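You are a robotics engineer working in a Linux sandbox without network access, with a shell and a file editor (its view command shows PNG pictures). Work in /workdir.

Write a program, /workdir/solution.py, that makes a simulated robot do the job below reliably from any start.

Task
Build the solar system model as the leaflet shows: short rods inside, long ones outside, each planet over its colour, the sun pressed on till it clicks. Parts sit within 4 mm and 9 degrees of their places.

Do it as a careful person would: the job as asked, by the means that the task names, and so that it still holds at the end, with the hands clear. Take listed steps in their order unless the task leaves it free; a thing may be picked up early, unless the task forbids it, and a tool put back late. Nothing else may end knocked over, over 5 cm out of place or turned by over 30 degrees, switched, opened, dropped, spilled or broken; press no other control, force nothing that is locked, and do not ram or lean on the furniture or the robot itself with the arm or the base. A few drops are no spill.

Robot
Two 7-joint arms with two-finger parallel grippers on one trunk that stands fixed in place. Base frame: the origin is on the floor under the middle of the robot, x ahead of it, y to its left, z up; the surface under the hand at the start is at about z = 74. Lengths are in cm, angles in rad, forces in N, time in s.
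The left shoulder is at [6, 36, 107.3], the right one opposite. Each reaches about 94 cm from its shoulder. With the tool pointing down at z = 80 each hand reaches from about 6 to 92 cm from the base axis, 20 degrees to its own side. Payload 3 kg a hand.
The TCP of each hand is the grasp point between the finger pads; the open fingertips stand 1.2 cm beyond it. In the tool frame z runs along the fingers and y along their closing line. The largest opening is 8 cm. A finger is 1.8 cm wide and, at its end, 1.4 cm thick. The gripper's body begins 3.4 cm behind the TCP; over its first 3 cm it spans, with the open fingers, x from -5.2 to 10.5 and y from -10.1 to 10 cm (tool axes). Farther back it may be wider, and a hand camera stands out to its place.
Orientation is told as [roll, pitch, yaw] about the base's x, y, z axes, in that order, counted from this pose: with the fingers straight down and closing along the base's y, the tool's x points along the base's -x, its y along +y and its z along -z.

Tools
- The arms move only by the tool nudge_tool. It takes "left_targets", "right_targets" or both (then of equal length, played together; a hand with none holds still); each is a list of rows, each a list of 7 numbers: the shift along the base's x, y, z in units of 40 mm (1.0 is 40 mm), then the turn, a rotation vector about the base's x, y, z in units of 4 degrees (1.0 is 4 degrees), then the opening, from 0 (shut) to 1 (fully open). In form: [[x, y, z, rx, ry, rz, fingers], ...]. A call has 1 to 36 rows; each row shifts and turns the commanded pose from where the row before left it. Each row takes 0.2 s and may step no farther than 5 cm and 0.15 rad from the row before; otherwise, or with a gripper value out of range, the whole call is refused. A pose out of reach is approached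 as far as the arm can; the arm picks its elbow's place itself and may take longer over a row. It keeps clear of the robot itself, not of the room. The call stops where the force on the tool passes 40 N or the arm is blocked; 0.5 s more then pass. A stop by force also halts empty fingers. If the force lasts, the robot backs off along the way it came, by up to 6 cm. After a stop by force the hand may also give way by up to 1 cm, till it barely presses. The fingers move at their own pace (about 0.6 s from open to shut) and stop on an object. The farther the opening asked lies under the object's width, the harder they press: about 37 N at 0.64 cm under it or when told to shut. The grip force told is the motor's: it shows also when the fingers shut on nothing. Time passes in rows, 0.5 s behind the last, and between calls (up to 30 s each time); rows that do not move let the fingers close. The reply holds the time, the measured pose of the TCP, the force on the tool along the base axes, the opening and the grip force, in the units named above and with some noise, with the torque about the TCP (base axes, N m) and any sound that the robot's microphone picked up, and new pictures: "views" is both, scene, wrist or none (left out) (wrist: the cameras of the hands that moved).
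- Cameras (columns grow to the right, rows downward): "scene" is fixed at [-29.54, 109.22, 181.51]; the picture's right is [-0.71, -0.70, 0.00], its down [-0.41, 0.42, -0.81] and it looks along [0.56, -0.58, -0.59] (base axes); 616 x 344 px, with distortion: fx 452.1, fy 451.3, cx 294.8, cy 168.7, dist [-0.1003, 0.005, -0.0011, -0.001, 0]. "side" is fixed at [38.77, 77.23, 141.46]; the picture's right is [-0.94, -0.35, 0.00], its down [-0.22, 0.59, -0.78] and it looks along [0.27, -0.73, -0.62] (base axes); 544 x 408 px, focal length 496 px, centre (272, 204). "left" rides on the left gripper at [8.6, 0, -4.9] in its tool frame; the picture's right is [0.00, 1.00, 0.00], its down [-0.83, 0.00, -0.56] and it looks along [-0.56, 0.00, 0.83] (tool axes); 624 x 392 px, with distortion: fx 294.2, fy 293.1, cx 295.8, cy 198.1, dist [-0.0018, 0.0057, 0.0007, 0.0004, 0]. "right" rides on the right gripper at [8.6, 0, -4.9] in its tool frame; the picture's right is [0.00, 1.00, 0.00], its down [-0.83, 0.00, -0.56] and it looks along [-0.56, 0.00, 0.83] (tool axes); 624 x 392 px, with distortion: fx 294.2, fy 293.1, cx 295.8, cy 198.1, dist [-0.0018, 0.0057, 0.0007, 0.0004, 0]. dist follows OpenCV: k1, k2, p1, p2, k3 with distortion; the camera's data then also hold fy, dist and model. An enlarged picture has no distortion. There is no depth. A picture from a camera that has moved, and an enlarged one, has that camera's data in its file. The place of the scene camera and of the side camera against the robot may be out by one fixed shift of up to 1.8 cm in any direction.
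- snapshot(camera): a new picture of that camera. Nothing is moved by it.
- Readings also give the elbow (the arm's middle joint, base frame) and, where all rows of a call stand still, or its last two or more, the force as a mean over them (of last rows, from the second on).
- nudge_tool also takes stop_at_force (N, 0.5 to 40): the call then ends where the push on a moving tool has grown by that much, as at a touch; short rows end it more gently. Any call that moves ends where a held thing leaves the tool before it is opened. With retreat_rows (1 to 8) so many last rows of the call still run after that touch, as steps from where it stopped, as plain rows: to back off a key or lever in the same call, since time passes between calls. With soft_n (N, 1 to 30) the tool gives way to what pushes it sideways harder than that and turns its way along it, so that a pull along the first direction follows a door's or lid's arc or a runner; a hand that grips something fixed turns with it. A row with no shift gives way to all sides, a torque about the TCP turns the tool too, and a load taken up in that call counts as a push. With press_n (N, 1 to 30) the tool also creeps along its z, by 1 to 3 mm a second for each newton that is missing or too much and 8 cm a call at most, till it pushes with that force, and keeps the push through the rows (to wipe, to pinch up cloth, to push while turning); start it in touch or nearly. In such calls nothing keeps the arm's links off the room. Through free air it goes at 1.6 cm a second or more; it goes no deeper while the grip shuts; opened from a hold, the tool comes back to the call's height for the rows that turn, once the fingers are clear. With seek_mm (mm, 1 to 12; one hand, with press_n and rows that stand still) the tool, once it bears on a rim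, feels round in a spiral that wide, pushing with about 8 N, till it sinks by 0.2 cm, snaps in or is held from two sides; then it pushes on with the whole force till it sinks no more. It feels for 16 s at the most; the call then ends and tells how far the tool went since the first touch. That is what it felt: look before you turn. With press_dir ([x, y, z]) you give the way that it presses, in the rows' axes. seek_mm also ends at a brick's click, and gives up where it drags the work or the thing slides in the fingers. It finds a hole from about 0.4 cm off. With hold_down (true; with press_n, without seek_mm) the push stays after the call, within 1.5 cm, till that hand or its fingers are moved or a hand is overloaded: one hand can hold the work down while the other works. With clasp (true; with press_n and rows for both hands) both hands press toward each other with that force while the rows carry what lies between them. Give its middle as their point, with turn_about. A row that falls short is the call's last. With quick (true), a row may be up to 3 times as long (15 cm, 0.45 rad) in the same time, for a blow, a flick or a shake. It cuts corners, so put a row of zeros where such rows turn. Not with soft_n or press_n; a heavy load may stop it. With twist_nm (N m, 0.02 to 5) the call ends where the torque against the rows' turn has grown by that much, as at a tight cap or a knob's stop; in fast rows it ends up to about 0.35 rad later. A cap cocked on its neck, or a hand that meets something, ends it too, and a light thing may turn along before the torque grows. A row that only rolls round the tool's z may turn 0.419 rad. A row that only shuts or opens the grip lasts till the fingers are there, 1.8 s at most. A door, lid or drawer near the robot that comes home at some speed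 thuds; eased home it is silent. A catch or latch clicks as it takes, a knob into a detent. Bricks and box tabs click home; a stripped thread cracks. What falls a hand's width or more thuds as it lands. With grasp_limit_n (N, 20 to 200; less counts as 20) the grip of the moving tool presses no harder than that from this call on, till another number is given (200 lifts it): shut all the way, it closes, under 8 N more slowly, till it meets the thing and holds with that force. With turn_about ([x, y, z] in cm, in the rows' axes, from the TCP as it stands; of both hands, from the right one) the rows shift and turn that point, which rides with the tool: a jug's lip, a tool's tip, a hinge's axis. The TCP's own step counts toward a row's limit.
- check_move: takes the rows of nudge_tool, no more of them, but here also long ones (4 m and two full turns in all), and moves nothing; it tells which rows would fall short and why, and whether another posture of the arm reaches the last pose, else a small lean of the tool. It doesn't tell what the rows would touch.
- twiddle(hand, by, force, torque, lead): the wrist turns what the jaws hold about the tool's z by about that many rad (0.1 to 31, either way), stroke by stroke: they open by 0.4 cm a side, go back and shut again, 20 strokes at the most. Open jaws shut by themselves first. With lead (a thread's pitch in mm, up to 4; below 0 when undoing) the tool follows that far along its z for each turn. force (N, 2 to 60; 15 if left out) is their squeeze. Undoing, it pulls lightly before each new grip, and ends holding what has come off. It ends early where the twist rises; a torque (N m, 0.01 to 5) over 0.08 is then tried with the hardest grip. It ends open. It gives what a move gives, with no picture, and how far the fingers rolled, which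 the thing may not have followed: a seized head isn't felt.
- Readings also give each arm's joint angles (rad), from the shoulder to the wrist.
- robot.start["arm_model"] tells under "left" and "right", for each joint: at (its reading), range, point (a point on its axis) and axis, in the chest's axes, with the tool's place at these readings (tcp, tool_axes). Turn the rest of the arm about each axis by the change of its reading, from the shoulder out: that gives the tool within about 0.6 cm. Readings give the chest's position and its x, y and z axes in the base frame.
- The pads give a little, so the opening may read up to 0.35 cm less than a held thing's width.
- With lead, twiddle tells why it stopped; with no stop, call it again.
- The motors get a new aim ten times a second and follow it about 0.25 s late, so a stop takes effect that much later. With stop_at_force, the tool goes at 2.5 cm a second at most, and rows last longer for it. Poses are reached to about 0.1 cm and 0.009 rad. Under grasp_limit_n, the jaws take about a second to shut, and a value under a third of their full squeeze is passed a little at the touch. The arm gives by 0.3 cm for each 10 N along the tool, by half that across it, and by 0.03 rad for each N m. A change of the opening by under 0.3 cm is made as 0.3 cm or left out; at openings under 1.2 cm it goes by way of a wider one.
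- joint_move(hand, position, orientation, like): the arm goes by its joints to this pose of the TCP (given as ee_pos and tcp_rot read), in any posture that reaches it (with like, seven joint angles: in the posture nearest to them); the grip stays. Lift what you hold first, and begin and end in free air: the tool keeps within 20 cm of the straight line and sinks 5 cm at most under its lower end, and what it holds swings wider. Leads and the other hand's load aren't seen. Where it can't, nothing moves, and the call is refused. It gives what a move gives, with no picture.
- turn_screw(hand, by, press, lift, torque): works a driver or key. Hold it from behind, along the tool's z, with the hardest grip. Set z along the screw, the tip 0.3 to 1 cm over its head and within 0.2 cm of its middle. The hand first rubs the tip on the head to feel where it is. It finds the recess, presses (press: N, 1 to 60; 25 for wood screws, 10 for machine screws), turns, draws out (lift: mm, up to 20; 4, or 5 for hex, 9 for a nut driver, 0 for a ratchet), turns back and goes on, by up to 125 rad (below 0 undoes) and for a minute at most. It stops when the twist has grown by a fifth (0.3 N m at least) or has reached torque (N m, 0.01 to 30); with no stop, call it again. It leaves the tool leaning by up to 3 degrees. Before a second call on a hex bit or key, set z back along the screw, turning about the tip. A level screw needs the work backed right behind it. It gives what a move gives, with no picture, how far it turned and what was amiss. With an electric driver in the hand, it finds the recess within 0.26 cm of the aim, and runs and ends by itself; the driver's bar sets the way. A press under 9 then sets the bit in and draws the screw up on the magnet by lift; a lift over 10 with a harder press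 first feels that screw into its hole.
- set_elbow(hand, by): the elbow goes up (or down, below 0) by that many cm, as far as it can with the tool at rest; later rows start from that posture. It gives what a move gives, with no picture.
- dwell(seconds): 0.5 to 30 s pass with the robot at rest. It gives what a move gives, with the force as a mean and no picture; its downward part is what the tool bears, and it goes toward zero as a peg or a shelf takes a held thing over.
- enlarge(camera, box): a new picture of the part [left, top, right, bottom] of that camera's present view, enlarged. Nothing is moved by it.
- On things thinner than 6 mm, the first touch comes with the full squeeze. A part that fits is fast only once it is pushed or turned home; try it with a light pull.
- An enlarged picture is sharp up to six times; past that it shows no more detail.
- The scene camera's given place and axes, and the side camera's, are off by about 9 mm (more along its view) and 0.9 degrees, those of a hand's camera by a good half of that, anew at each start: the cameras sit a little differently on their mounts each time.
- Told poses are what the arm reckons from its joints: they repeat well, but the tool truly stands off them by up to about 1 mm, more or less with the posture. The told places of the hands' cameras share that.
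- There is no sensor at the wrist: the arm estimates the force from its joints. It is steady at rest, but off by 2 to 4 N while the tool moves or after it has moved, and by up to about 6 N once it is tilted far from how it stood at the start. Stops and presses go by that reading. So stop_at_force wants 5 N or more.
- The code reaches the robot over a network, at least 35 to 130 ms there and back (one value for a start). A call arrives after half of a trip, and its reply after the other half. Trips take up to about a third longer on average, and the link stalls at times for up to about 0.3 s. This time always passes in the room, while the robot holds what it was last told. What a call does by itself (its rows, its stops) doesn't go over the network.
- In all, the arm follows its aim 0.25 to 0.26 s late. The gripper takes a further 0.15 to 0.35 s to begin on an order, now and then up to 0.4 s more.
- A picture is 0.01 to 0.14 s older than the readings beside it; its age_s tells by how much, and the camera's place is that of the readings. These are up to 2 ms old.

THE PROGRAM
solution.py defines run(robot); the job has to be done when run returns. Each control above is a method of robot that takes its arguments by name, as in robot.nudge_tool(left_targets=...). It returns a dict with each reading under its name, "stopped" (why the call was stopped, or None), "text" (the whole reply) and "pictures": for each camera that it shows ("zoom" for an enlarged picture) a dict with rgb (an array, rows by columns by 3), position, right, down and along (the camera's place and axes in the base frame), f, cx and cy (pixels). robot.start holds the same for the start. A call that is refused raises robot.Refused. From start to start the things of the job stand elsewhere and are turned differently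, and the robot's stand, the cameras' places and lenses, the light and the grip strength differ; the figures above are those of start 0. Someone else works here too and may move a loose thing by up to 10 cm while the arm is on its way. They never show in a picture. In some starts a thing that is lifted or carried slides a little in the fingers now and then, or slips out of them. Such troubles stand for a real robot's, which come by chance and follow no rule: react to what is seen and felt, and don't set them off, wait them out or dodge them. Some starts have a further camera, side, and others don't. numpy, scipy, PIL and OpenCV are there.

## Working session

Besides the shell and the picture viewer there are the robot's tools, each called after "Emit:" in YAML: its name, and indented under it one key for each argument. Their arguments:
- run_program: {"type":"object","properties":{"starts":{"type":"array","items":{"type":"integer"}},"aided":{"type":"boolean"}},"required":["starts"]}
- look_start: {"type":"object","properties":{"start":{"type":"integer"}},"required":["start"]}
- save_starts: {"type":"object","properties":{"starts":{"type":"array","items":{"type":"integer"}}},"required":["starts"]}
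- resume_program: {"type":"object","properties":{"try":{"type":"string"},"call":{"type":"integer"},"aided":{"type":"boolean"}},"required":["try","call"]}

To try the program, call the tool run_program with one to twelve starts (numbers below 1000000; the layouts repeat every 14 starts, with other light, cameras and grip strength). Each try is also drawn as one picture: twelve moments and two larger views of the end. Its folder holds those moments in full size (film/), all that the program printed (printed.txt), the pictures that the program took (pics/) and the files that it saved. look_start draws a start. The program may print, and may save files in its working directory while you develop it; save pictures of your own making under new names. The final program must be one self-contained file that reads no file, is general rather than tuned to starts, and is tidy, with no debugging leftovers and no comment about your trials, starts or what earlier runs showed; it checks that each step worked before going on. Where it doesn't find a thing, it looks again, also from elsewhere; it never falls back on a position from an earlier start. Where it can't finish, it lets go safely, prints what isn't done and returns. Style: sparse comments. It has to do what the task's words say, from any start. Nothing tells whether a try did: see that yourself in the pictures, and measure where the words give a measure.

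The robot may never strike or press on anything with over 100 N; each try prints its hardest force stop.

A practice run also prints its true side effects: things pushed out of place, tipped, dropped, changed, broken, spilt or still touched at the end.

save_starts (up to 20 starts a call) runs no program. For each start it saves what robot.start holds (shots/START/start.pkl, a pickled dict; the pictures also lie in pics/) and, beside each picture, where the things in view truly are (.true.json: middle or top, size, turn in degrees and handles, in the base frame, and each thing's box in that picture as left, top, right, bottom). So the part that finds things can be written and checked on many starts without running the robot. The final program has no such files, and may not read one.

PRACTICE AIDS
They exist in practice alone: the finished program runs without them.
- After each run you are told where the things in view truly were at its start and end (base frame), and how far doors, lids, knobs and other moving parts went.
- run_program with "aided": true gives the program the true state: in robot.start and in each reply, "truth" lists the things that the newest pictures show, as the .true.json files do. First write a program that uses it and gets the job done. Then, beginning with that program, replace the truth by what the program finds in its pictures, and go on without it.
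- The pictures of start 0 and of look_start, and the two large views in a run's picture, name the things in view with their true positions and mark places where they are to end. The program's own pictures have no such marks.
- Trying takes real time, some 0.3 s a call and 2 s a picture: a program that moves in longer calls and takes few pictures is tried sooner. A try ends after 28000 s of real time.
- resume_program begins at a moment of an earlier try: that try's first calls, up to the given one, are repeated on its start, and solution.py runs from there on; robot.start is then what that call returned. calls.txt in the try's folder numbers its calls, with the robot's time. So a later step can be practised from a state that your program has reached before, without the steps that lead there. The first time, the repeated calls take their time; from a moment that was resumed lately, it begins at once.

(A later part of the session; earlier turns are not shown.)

```bash
cd /workdir && wc -l src/*.py && cat mk.py && cat t_log.py && cat lg.py
```

```text
  110 src/a_head.py
  197 src/b_arm.py
   69 src/c_shot.py
  167 src/d_fit.py
   68 src/e_base.py
  157 src/f_parts.py
   79 src/g_find.py
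  123 src/h_close.py
  151 src/i_plan.py
  468 src/j_build.py
 1589 total
import sys,glob
s=''.join(open(f).read() for f in sorted(glob.glob('/workdir/src/*.py')))
open('/workdir/core.py','w').write(s)
for t in sys.argv[1:]: s+='\n\n'+open(t).read()
open('/workdir/solution.py','w').write(s)
import pickle as _pk, time as _tm
_LOG=[]; _SH=[]
def _f(v): return str(np.round(np.asarray(v,float),2).tolist())
def _log(*a): _LOG.append(f'[{_S["t"]:.0f}s #{_S["n"]}] '+' '.join(map(str,a)))
_S={'t':0,'n':0,'truth':None}
_print=print
def print(*a,**k):
    _log('PRINT',*a)
def _wrap(cls,name,after):
    f=getattr(cls,name)
    def g(self,*a,**k):
        r=f(self,*a,**k); after(self,r,*a,**k); return r
    setattr(cls,name,g)
def _hl(R):
    y=R[:,1]; h=np.degrees(np.arctan2(y[0],-y[1])); return f'{h:.0f}/{np.degrees(np.arctan2(R[2,0],-R[2,2])):.0f}'
def _pack(s):
    d=dict(s.__dict__); d['soft']=d['slopes']=None; d['rgb']=cv2.imencode('.jpg',np.clip(s.rgb+.5,0,255).astype('u1'),[1,97,cv2.IMWRITE_JPEG_SAMPLING_FACTOR,0x111111])[1]; d['n']=_S['n']; return d
_wrap(Arm,'look',lambda s,r,*a,**k:_SH.append((s.side,_pack(r))))
_wrap(Builder,'choose',lambda s,p,*a:_log('PLAN',p.part.name,_f(p.part.pos),f'tilt {p.part.tilt:.0f}',p.arm.side,p.spot.kind,p.spot.index,_f(p.spot.top),_hl(p.take),_hl(p.leave),f'early {p.early:.2f} cost {p.cost:.1f}'))
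_wrap(Builder,'take',lambda s,r,p:_log('  took',p.arm.width,_f(p.arm.hold[0]),_f(p.arm.hold[1])))
_wrap(Builder,'measure_held',lambda s,r,a:_log('  held',_f(a.hold[0]),_f(a.hold[1])))
_wrap(Builder,'sight',lambda s,r,a,sp:_log('  sight',_f(r.top-sp.top-a.offset)))
_wrap(Builder,'survey',lambda s,r:_log('SURVEY',_f(s.table.base),[_f(a.offset) for a in s.arms],len(s.table.pegs),[p.name for p in s.table.parts if p.pos is None]))
def _logfn(name,fmt):
    f=globals()[name]
    def g(*a,**k):
        r=f(*a,**k); _log('   ',name,fmt(r,*a)); return r
    globals()[name]=g
_logfn('measure_ball',lambda r,s,p,g,*a:f'{p.name} {_f(r[0]-g)} {r[1]:.2f}')
_logfn('measure_rod',lambda r,s,p,t,ax,*a:f'{_f(r[0]+p.drop*r[1]-t)} tilt {angle(r[1],ax):.1f} {r[2]:.2f}')
_logfn('fit_base',lambda r,*a:f'{_f(r[0])} {r[1]:.2f}')
_logfn('axis_of',lambda r,s,p,c,b:None if r is None else f'{angle(r,UP):.1f} vs {angle(r,b):.1f}')
_NAMES={'grey':'Mercury','yellow':'Venus','blue and':'Earth','red':'Mars','striped':'Jupiter','ringed':'Saturn','teal':'Uranus','dark blue':'Neptune','orange':'the sun','short':'a short rod','long':'a long rod'}
_seen={}
def _truth(T,cam):
    B=_B[0]
    if not B.table or not len(B.table.pegs): return
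    for t in T:
        if t['tilt'] is None: continue
        nm=next((v for k,v in _NAMES.items() if t['name'].startswith(k)),None)
        if t['name']=='model base' and dist(t['centre'][:2],B.table.base[:2])>.35 and _seen.get('b')!=t['centre']: _seen['b']=t['centre']; _log('  TRUTH base',t['centre'],t['yaw'])
        if nm is None: continue
        P=[p for p in B.table.parts if p.name==nm and p.pos is not None]
        p=min(P,key=lambda p:dist(p.pos,t['centre'])) if P else None
        arm=next((a for a in B.arms if p is not None and a.held is p),None)
        d=np.array(t['centre'])-(p.pos-(arm.offset if arm else 0)+(0 if p.is_rod else (p.radius-p.drop)/2*p.axis)) if p else np.ones(3)
        if arm and cam and _seen.get('h')!=_S['n']-1 and not _seen.update(h=_S['n']) or not arm and (dist(d)>.55 or p.inspected and abs(t['tilt']-p.tilt)>6) and _seen.get((nm,tuple(t['centre'])))!=t['tilt']:
            _seen[(nm,tuple(t['centre']))]=t['tilt']; _log('  TRUTH',nm,'held' if arm else t['centre'],_f(d),'tilt',t['tilt'],'believed',p and round(float(p.tilt)))
_logfn('measure_holder',lambda r,s,f:f'{_f(r[0])} {_f(r[0]-f)} {r[1]:.2f}')
_logfn('standing_rod',lambda r,s,f:f'{r} '+_f([rod_score(s,f+grid(span_of(0.3, 0.05), span_of(0.3, 0.05), [0]),UP,l-3,l).max() for l in (SHORT,LONG)]))
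_logfn('roll_of',lambda r,*a:f'{dist(turn_of(r[0]))*57.3:.1f} {r[1]:.2f}')
class _R:
    def __init__(s,r): s._r=r; s.start=r.start; s.Refused=r.Refused
    def __getattr__(s,n):
        f=getattr(s._r,n)
        def g(**k):
            r=f(**k); _S['n']+=1; _S['t']=r.get('time_s',_S['t'])
            if n=='nudge_tool':
                h='left' if 'left_targets' in k else 'right'
                extra=[l for l in r['text'].split('\n') if l and not l.startswith(('left','right','time_s','chest'))]
                if r['stopped'] or 'heard' in r['text'] or k.get('stop_at_force',15)!=15 and _B[0].arms[h=='right'].held: _log('    call',h,r[h+'_ee_pos'],r[h+'_wrist_force'],r[h+'_gripper_width'],' | '.join(extra)[:80])
            if 'truth' in r: _truth(r['truth'],k.get('camera'))
            if n=='check_move' and 'every row is in reach' not in r['text']: _log('    check',r['text'][:300].replace('\n',' '))
            return r
        return g
_B=[None]
_init=Builder.__init__
def _i(self,robot): _B[0]=self; _init(self,robot)
Builder.__init__=_i
_run=run
def run(robot):
    t=_tm.process_time()
    try: _run(_R(robot))
    except Exception:
        import traceback; _log('CRASH',traceback.format_exc()); _print(traceback.format_exc()[-600:])
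    open('log.txt','w').write('\n'.join(_LOG)+'\n'); _pk.dump(_SH,open('shots.pkl','wb'))
    _print(f'cpu {_tm.process_time()-t:.0f} done {len(_B[0].done)}')
"""python3 lg.py RUN [all|from-to]: compact log; by default only plans and anomalies"""
import sys,glob,re
for f in sorted(glob.glob(f'/workdir/runs/{sys.argv[1]}*/log.txt')):
    print('==',f.split('/')[3]); last=None; mode=sys.argv[2] if len(sys.argv)>2 else ''
    for l in open(f).read().split('\n'):
        m=re.match(r'\[(\d+)s #(\d+)\] *(.*)',l)
        if not m:
            if l: print(l[:160])
            continue
        n,t=int(m[2]),m[3]; nums=[float(x) for x in re.findall(r'-?\d+\.?\d*',t)]
        if '-' in mode:
            a,b=map(int,mode.split('-'))
            if not a<=n<=b or t=='axis_of None': continue
        elif mode!='all':
            k=t.split()[0]
            if k in('took','held','fit_base','measure_holder','standing_rod'): continue
            if k=='PLAN' and mode!='p' and re.search(r'(Mercury|Venus|Earth|Mars|Jupiter|Saturn|Uranus|Neptune).* rod \d|rod .* socket|sun.* pin',t): continue
            if k=='axis_of' and (not nums or nums[1]<3): continue
            if k=='roll_of' and nums[0]<5 and nums[1]>.35: continue
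            if k=='sight' and max(map(abs,nums))<.2: continue
            if k=='call' and 'stopped' not in t and 'heard' not in t: continue
            if k in('measure_ball','measure_rod') and max(map(abs,nums[:3]))<.35 and nums[-1]>.55: continue
            if 'seated' in t and max(map(abs,nums[:3]))<.2 and nums[3]<5: continue
            if k=='TRUTH' and 'held' in t and max(map(abs,nums[:3]))<.25 and abs(nums[3]-nums[4])<3: continue
        key=re.sub(r'[-\d.]+','',t)[:40]
        if key==last and t.startswith(('check','TRUTH')): continue
        last=key; print(f'#{n}',t.replace(', ',',').replace('the force on the tool changed by as much as was a','').split(' in row')[0][:150])
```

```bash
cd /workdir && cat src/a_head.py src/b_arm.py src/c_shot.py
```

```text
"""Builds the solar system model in the leaflet's order: sun, short rods, inner planets, long rods, outer planets."""
from dataclasses import dataclass, replace

import cv2
import numpy as np
from scipy.optimize import least_squares
from scipy.spatial.transform import Rotation

UP = np.array([0.0, 0.0, 1.0])

# The kit, in cm. Heights on the base count from its printed plate.
BASE_R, BASE_H, MAT_H = 15.0, 1.8, 0.6
ORBITS = np.array([5.2, 6.4, 7.6, 8.8, 10.1, 11.3, 12.5, 13.7])
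SOCKET_TURNS = np.radians(180 + 137.5 * np.arange(8))
SOCKET_H, SOCKET_R, SPOT_R = 1.5, 0.78, 1.27
POST_H, POST_R, PIN_H = 5.5, 0.9, 2.0
ROD_R, SHORT, LONG = 0.4, 5.5, 9.0
HOLDER_H, HOLDER_R, RIM_R, PEG_H = 2.0, 1.1, 0.55, 0.6
RING_R, RING_DROP = 2.9, 0.55

# The middle of the grooves in the finger pads, in the tool frame.
POCKET = np.array([0.0, 0.0, 0.33])


class Trouble(Exception):
    """A step did not work."""


def unit(v):
    v = np.asarray(v, float)
    return v / np.maximum(np.linalg.norm(v, axis=-1, keepdims=True), 1e-9)


def dist(a, b=0.0):
    return np.linalg.norm(np.asarray(a, float) - b, axis=-1)


def angle(a, b):
    return np.degrees(np.arccos(np.clip((unit(a) * unit(b)).sum(-1), -1, 1)))


def turn(vec):
    return Rotation.from_rotvec(vec).as_matrix()


def turn_of(matrix):
    return Rotation.from_matrix(matrix).as_rotvec()


def about(axis, a):
    """Rotation matrices about the x, y or z axis (0, 1, 2) for an array of angles."""
    a = np.asarray(a, float)
    i, j = (axis + 1) % 3, (axis + 2) % 3
    m = np.zeros(a.shape + (3, 3))
    m[..., axis, axis] = 1
    m[..., i, i] = m[..., j, j] = np.cos(a)
    m[..., j, i] = np.sin(a)
    m[..., i, j] = -np.sin(a)
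    return m


def swing(a, b):
    """The shortest turn from direction a to direction b, as a rotation vector."""
    axis = np.cross(a, b)
    if dist(axis) < 1e-6:
        axis = across(a)[0]
    return unit(axis) * np.radians(angle(a, b))


def across(v):
    """Two unit vectors square to v and to each other."""
    v = unit(v)
    a = unit(np.cross(v, np.where(np.abs(v[..., 2:]) < 0.9, UP, [1.0, 0, 0])))
    return a, np.cross(v, a)


def attitude(heading, lean):
    """Tool axes with the camera on the side of heading and the fingers leaning that way (degrees)."""
    return about(2, np.radians(heading)) @ about(1, -np.radians(lean)) @ np.diag([1.0, -1, -1])


def ring(n):
    a = np.arange(n) * 2 * np.pi / n
    return np.stack([np.cos(a), np.sin(a), 0 * a], -1)


def globe(n):
    """Evenly spread directions."""
    z, a = np.linspace(1, -1, n), np.arange(n) * np.pi * (3 - np.sqrt(5))
    return np.c_[np.sqrt(1 - z * z) * np.cos(a), np.sqrt(1 - z * z) * np.sin(a), z]


def around(axes, n):
    """For each axis, n directions square to it."""
    a, b = (v[..., None, :] for v in across(axes))
    return ring(n)[:, :1] * a + ring(n)[:, 1:2] * b


def span_of(half, step):
    return np.arange(-int(half / step + 1e-6), int(half / step + 1e-6) + 1) * step


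def grid(*axes):
    return np.stack(np.meshgrid(*axes, indexing="ij"), -1).reshape(-1, len(axes))


def chain(a, b, radius):
    """Balls (x, y, z, r) that fill a bar from a to b."""
    points = np.linspace(a, b, int(dist(a, b) / (1.2 * radius)) + 2)
    return np.c_[points, np.full(len(points), radius)]


# ---------------------------------------------------------------- the gripper's shape

def gripper_boxes(width):
    """Middles, half sizes and axes of boxes that hold the gripper, in the tool frame."""
    w = width / 2
    boxes = [((0, 0, -4.7), (2.2, 10.3, 1.4), 0), ((0, 0, -8.5), (3.1, 10.3, 2.5), 0),
             ((-4.05, 0, -6.1), (1.15, 1.6, 1.8), 0), ((8.75, 0, -6.5), (1.3, 1.4, 1.3), -34),
             ((5.2, 0, -8.45), (2.7, 0.6, 0.6), -22), ((0, 0, -17), (4.5, 4.5, 6), 0)]
    for s in (1, -1):
        boxes += [((0, s * (w + 0.7), 0.1), (0.9, 0.7, 1.1), 0), ((0, s * (w + 1.4), -1.6), (1.0, 0.7, 0.6), 0),
                  ((0, s * (w + 1.5), -2.8), (1.05, 1.2, 0.6), 0)]
    middles, halves, tilts = (np.array(column, float) for column in zip(*boxes))
    return middles, halves, about(1, np.radians(tilts))


def gripper_points(width, per_edge=2):
    middles, halves, axes = gripper_boxes(width)
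    lattice = grid(*[np.linspace(-1, 1, per_edge)] * 3)
    return (middles[:, None] + np.einsum("bij,bkj->bki", axes, halves[:, None] * lattice)).reshape(-1, 3)


def gripper_gap(points, width):
    """Distance of points (tool frame) from the gripper."""
    gap = np.full(points.shape[:-1], np.inf)
    for middle, half, axes in zip(*gripper_boxes(width)):
        gap = np.minimum(gap, dist(np.maximum(np.abs((points - middle) @ axes) - half, 0)))
    return gap


# ---------------------------------------------------------------- one arm

class Arm:
    UPPER, FORE, ELBOW, WRIST, TOOL = 31.6, 38.4, 8.25, 8.8, 20.7

    def __init__(self, robot, side):
        self.robot, self.side = robot, side
        self.sign = -1 if side == "left" else 1
        start = robot.start
        model = start["arm_model"][side]
        self.shoulder = np.array(start["chest position"]) + np.array(model["point"][0]) @ np.array(start["chest axes"])
        self.low, self.high = np.array(model["range"]).T
        self.held = self.hold = self.skin = None
        self.read(start)
        self.aim = (self.pos, self.rot)
        self.opening = 8.0
        self.home = (np.array([68.0, -50.0 * self.sign, 96.0]), attitude(-12 * self.sign, 25))
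        self.lens = start["pictures"][side]
        pos, rot = told_pose(self.lens)
        self.mount = (self.rot.T @ (pos - self.pos), self.rot.T @ rot)
        self.fix, self.mat, self.offset = np.zeros(6), None, np.zeros(3)

    def read(self, reply):
        side = self.side
        self.pos = np.array(reply[side + "_ee_pos"], float)
        self.rot = Rotation.from_euler("xyz", reply[side + "_tcp_rot"]).as_matrix() @ np.diag([-1.0, 1, -1])
        self.joints = np.array(reply[side + "_joint angles"], float)
        self.force = np.array(reply[side + "_wrist_force"], float)
        self.width = reply[side + "_gripper_width"]
        if self.held:
            self.held.pos, self.held.axis = self.pos + self.rot @ self.hold[0], self.rot @ self.hold[1]

    def bear(self, part):
        self.held, self.hold = part, ((part.pos - self.pos) @ self.rot, part.axis @ self.rot)
        self.skin = part.skin and (part.skin[0] @ self.rot, part.skin[1])

    def posture(self, pos, rot):
        """For each pose: the strain of the easiest posture (inf if there is none), its joint angles and its wrist."""
        pos, rot = np.reshape(pos, (-1, 3)), np.reshape(rot, (-1, 3, 3))
        q7 = np.linspace(self.low[6] + 0.08, self.high[6] - 0.08, 80)
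        frame = rot[:, None] @ about(2, -self.sign * q7)
        span = pos[:, None] - frame @ np.array([-self.WRIST, 0, self.TOOL]) - self.shoulder
        a, b, length = np.hypot(self.ELBOW, self.UPPER), np.hypot(self.ELBOW, self.FORE), dist(span)
        straight = np.arctan2(self.ELBOW, self.UPPER) + np.arctan2(self.ELBOW, self.FORE)
        q4 = straight + np.arccos(np.clip((length ** 2 - a * a - b * b) / (2 * a * b), -1, 1))
        vx = self.ELBOW * (np.cos(q4) - 1) - self.UPPER * np.sin(q4)
        vz = self.ELBOW * np.sin(q4) + self.UPPER * np.cos(q4) + self.FORE
        local = np.einsum("nmij,nmi->nmj", frame, span)
        sine = -local[..., 1] / vx
        q5 = np.arcsin(np.clip(sine, -1, 1))
        q5 = np.stack([q5, np.copysign(np.pi, q5) - q5])
        q6 = (np.arctan2(vx * np.cos(q5), vz) - np.arctan2(local[..., 0], local[..., 2]) + 2) % (2 * np.pi) - 2
        upper = frame @ about(1, -q6) @ about(2, -q5) @ about(1, -q4)
        line = unit(span)
        swivel = angle(np.cross(upper[..., 2], line), np.cross(UP, line))
        slack = a + b - length
        margin = np.minimum(np.minimum(q6 - self.low[5], self.high[5] - q6), self.high[3] - q4)
        strain = ((swivel / 40) ** 2 + (q5 / 1.8) ** 2 + 0.5 / np.maximum(slack, 0.01) + 0.06 / np.maximum(margin, 0.01)
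                  + 0.06 / np.minimum(q7 - self.low[6], self.high[6] - q7))
        # An upright upper arm lets the shoulder wind up.
        strain = strain + (np.maximum(0.25 - (upper[..., 2] * unit(span * [1, 1, 0])).sum(-1), 0) / 0.15) ** 2
        strain = np.where((np.abs(sine) < 1) & (slack > 0.35) & (margin > 0.08) & (swivel < 60) & (np.abs(q5) < 2.6),
                          strain, np.inf)
        n = np.arange(len(pos))
        branch, k = np.divmod(strain.transpose(1, 0, 2).reshape(len(pos), -1).argmin(1), len(q7))
        top = upper[branch, n, k]
        joints = np.c_[np.arctan2(top[:, 1, 2], top[:, 0, 2]), np.arccos(top[:, 2, 2]), np.arctan2(top[:, 2, 1], -top[:, 2, 0]),
                       q4[n, k], q5[branch, n, k], q6[branch, n, k], q7[k]]
        return strain[branch, n, k], joints * [self.sign, 1, self.sign, 1, self.sign, 1, 1], self.shoulder + span[n, k]

    def strain(self, pos, rot):
        return self.posture(pos, rot)[0]

    def path(self, poses, step=2.6, begin=None):
        """Eased straight legs through the poses; each winds the wrist the way that its last joint allows."""
        (p0, r0), q0 = (self.aim, self.joints[6]) if begin is None else (begin, self.posture(*begin)[1][0, 6])
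        legs = []
        for p1, r1 in poses:
            tip = swing(r0[:, 2], r1[:, 2])
            twist = turn_of((turn(tip) @ r0).T @ r1)[2]
            if dist(tip) + abs(twist) > 0.05:
                strain, joints, _ = self.posture(p1, r1)
                if np.isfinite(strain[0]):
                    q1 = joints[0, 6]
                    twist += 2 * np.pi * np.round((self.sign * (q1 - q0) - twist) / (2 * np.pi))
                    q0 = q1
            least = max(dist(p1, p0) / step, np.hypot(dist(tip), twist) / 0.125, 1)
            n = int(np.ceil(least)) + (2 if least > 1.5 else 0)
            pace = np.minimum(np.minimum(np.arange(n) + 1, n - np.arange(n)) / 2.0, 1)
            s = np.cumsum(pace)[:, None] / pace.sum()
            legs.append((p0 + s * (p1 - p0), turn(s * tip) @ r0 @ about(2, s[:, 0] * twist)))
            p0, r0 = np.asarray(p1, float), r1
        return legs

    def rows(self, positions, rotations):
        shifts = np.diff(np.r_[[self.aim[0]], positions], axis=0) / 4
        before = np.r_[[self.aim[1]], rotations[:-1]]
        turns = np.degrees(turn_of(rotations @ before.transpose(0, 2, 1))) / 4
        return np.c_[shifts, turns, np.full(len(shifts), self.opening / 8)].tolist()

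    def can_follow(self, legs):
        positions, rotations = (np.concatenate(part) for part in zip(*legs))
        ends = np.cumsum([len(leg[0]) for leg in legs]) - 1
        keep = np.union1d(ends, np.linspace(0, ends[-1], 36 - len(ends)).astype(int))
        try:
            reply = self.robot.check_move(**{self.side + "_targets": self.rows(positions[keep], rotations[keep])})
        except self.robot.Refused:
            return False
        return "every row is in reach" in reply["text"]

    def call(self, rows, **options):
        reply = self.robot.nudge_tool(**{self.side + "_targets": rows}, **options)
        self.read(reply)
        return reply

    def follow(self, legs, free=True, **options):
        """Runs the legs and comes to rest. Gives the last reply."""
        positions, rotations = (np.concatenate(part) for part in zip(*legs))
        positions, rotations = np.r_[positions, [positions[-1]] * 2], np.r_[rotations, [rotations[-1]] * 2]
        ends = list(np.cumsum([len(leg[0]) for leg in legs])[:-1]) + [len(positions)]
        done = 0
        while done < len(positions):
            end = max([e for e in ends if done < e <= done + 36], default=done + min(36, (len(positions) - done) // 2))
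            reply = self.call(self.rows(positions[done:end], rotations[done:end]), **options)
            self.aim, done = (positions[end - 1], rotations[end - 1]), end
            if reply["stopped"]:
                self.aim = (self.pos, self.rot)
                return reply
        if free:
            # The arm stops a little off its aim, at random; a lasting offset means that the aim is elsewhere.
            shift, tip = self.pos - self.aim[0], turn_of(self.rot @ self.aim[1].T)
            self.aim = (self.aim[0] + shift * (1 if dist(shift) > 0.25 else 0.3),
                        turn(tip * (1 if dist(tip) > 0.025 else 0.3)) @ self.aim[1])
        return reply

    def move(self, pos, rot=None, step=2.6, **options):
        return self.follow(self.path([(np.asarray(pos, float), self.aim[1] if rot is None else rot)], step), **options)

    def shift(self, by, **options):
        return self.move(self.aim[0] + by, **options)

    def unwind(self):
        """Goes home by its joints, into the easiest posture there."""
        pos, rot = self.home
        turned = Rotation.from_matrix(rot @ np.diag([-1.0, 1, -1])).as_euler("xyz")
        self.read(self.robot.joint_move(hand=self.side, position=pos.tolist(), orientation=turned.tolist(),
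                                        like=self.posture(pos, rot)[1][0].tolist()))
        self.aim = self.home

    def fingers(self, opening):
        self.opening = float(np.clip(opening, 0, 8))
        return self.call([[0] * 6 + [self.opening / 8]] * 2)

    def look(self, at=None, radius=None):
        """A picture of the hand's camera; with a place given, enlarged to a ball of that radius around it."""
        box = None
        if at is not None:
            wide = Shot(self, self.lens, True)
            rows, cols = self.lens["rgb"].shape[:2]
            half = np.clip(1.1 * wide.fx * radius / max(wide.local(at)[2], 1), rows / 10, rows / 2)
            half = np.array([half * cols / rows, half])
            middle = np.clip(wide.project(at), half, np.array([cols, rows]) - half)
            box = np.r_[np.ceil(middle - half), np.floor(middle + half)].astype(int).tolist()
        if box is None:
            return Shot(self, self.robot.snapshot(camera=self.side)["pictures"][self.side])
        return Shot(self, self.robot.enlarge(camera=self.side, box=box)["pictures"]["zoom"])


# ---------------------------------------------------------------- pictures

def told_pose(picture):
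    u, _, vt = np.linalg.svd(np.array([picture["right"], picture["down"], picture["along"]], float).T)
    return np.array(picture["position"], float), u @ vt


class Shot:
    """A hand camera's picture without distortion, with the tool's pose and the corrected camera pose."""

    def __init__(self, arm, picture, lens_only=False):
        self.fx, self.cx, self.cy = picture["f"], picture["cx"], picture["cy"]
        self.fy = picture.get("fy", self.fx)
        self.tool, self.mount, self.width, self.mat, self.slopes = (arm.pos, arm.rot), arm.mount, arm.width, arm.mat, None
        self.grain = np.sqrt(self.fx / arm.lens["f"])
        self.correct(arm.fix)
        if not lens_only:
            self.rgb = np.ascontiguousarray(picture["rgb"], np.float32)
            if picture.get("dist") is not None:
                lens = np.array([[self.fx, 0, self.cx], [0, self.fy, self.cy], [0, 0, 1]])
                maps = cv2.initUndistortRectifyMap(lens, np.array(picture["dist"], float), None, lens,
                                                   self.rgb.shape[1::-1], cv2.CV_32FC1)
                self.rgb = cv2.remap(self.rgb, *maps, cv2.INTER_CUBIC, borderMode=cv2.BORDER_REPLICATE)
            self.soft = cv2.GaussianBlur(self.rgb, (0, 0), 0.8 * self.grain)

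    def correct(self, fix):
        pos, rot = self.tool
        self.fix = fix
        self.pos = pos + rot @ (self.mount[0] + fix[:3])
        self.rot = rot @ self.mount[1] @ turn(fix[3:])
        return self

    def to_tool(self, points):
        return (points - self.tool[0]) @ self.tool[1]

    def from_tool(self, points):
        return self.tool[0] + points @ self.tool[1].T

    def local(self, points):
        return (points - self.pos) @ self.rot

    def project(self, points):
        p = self.local(points)
        depth = np.maximum(p[..., 2], 0.1)
        return np.stack([self.cx + self.fx * p[..., 0] / depth, self.cy + self.fy * p[..., 1] / depth], -1)

    def ray(self, uv):
        x, y = (uv[..., 0] - self.cx) / self.fx, (uv[..., 1] - self.cy) / self.fy
        return unit(np.stack([x, y, np.ones_like(x)], -1) @ self.rot.T)

    def on_level(self, uv, z):
        ray = self.ray(uv)
        return self.pos + ray * ((z - self.pos[2]) / np.minimum(ray[..., 2:], -1e-3))

    def inside(self, uv, border=2):
        rows, cols = self.rgb.shape[:2]
        return (uv[..., 0] > border) & (uv[..., 0] < cols - 1 - border) & (uv[..., 1] > border) & (uv[..., 1] < rows - 1 - border)

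    def pixels(self, uv, image=None):
        image = self.soft if image is None else image
        flat = np.asarray(uv, np.float32).reshape(-1, 2)
        padded = np.r_[flat, np.zeros((-len(flat) % 1024, 2), np.float32)].reshape(-1, 1024, 2)
        values = cv2.remap(image, padded, None, cv2.INTER_LINEAR, borderMode=cv2.BORDER_REPLICATE)
        return values.reshape((-1,) + image.shape[2:])[:len(flat)].reshape(uv.shape[:-1] + image.shape[2:])

    def colours(self, points, image=None):
        return self.pixels(self.project(points), image)
```

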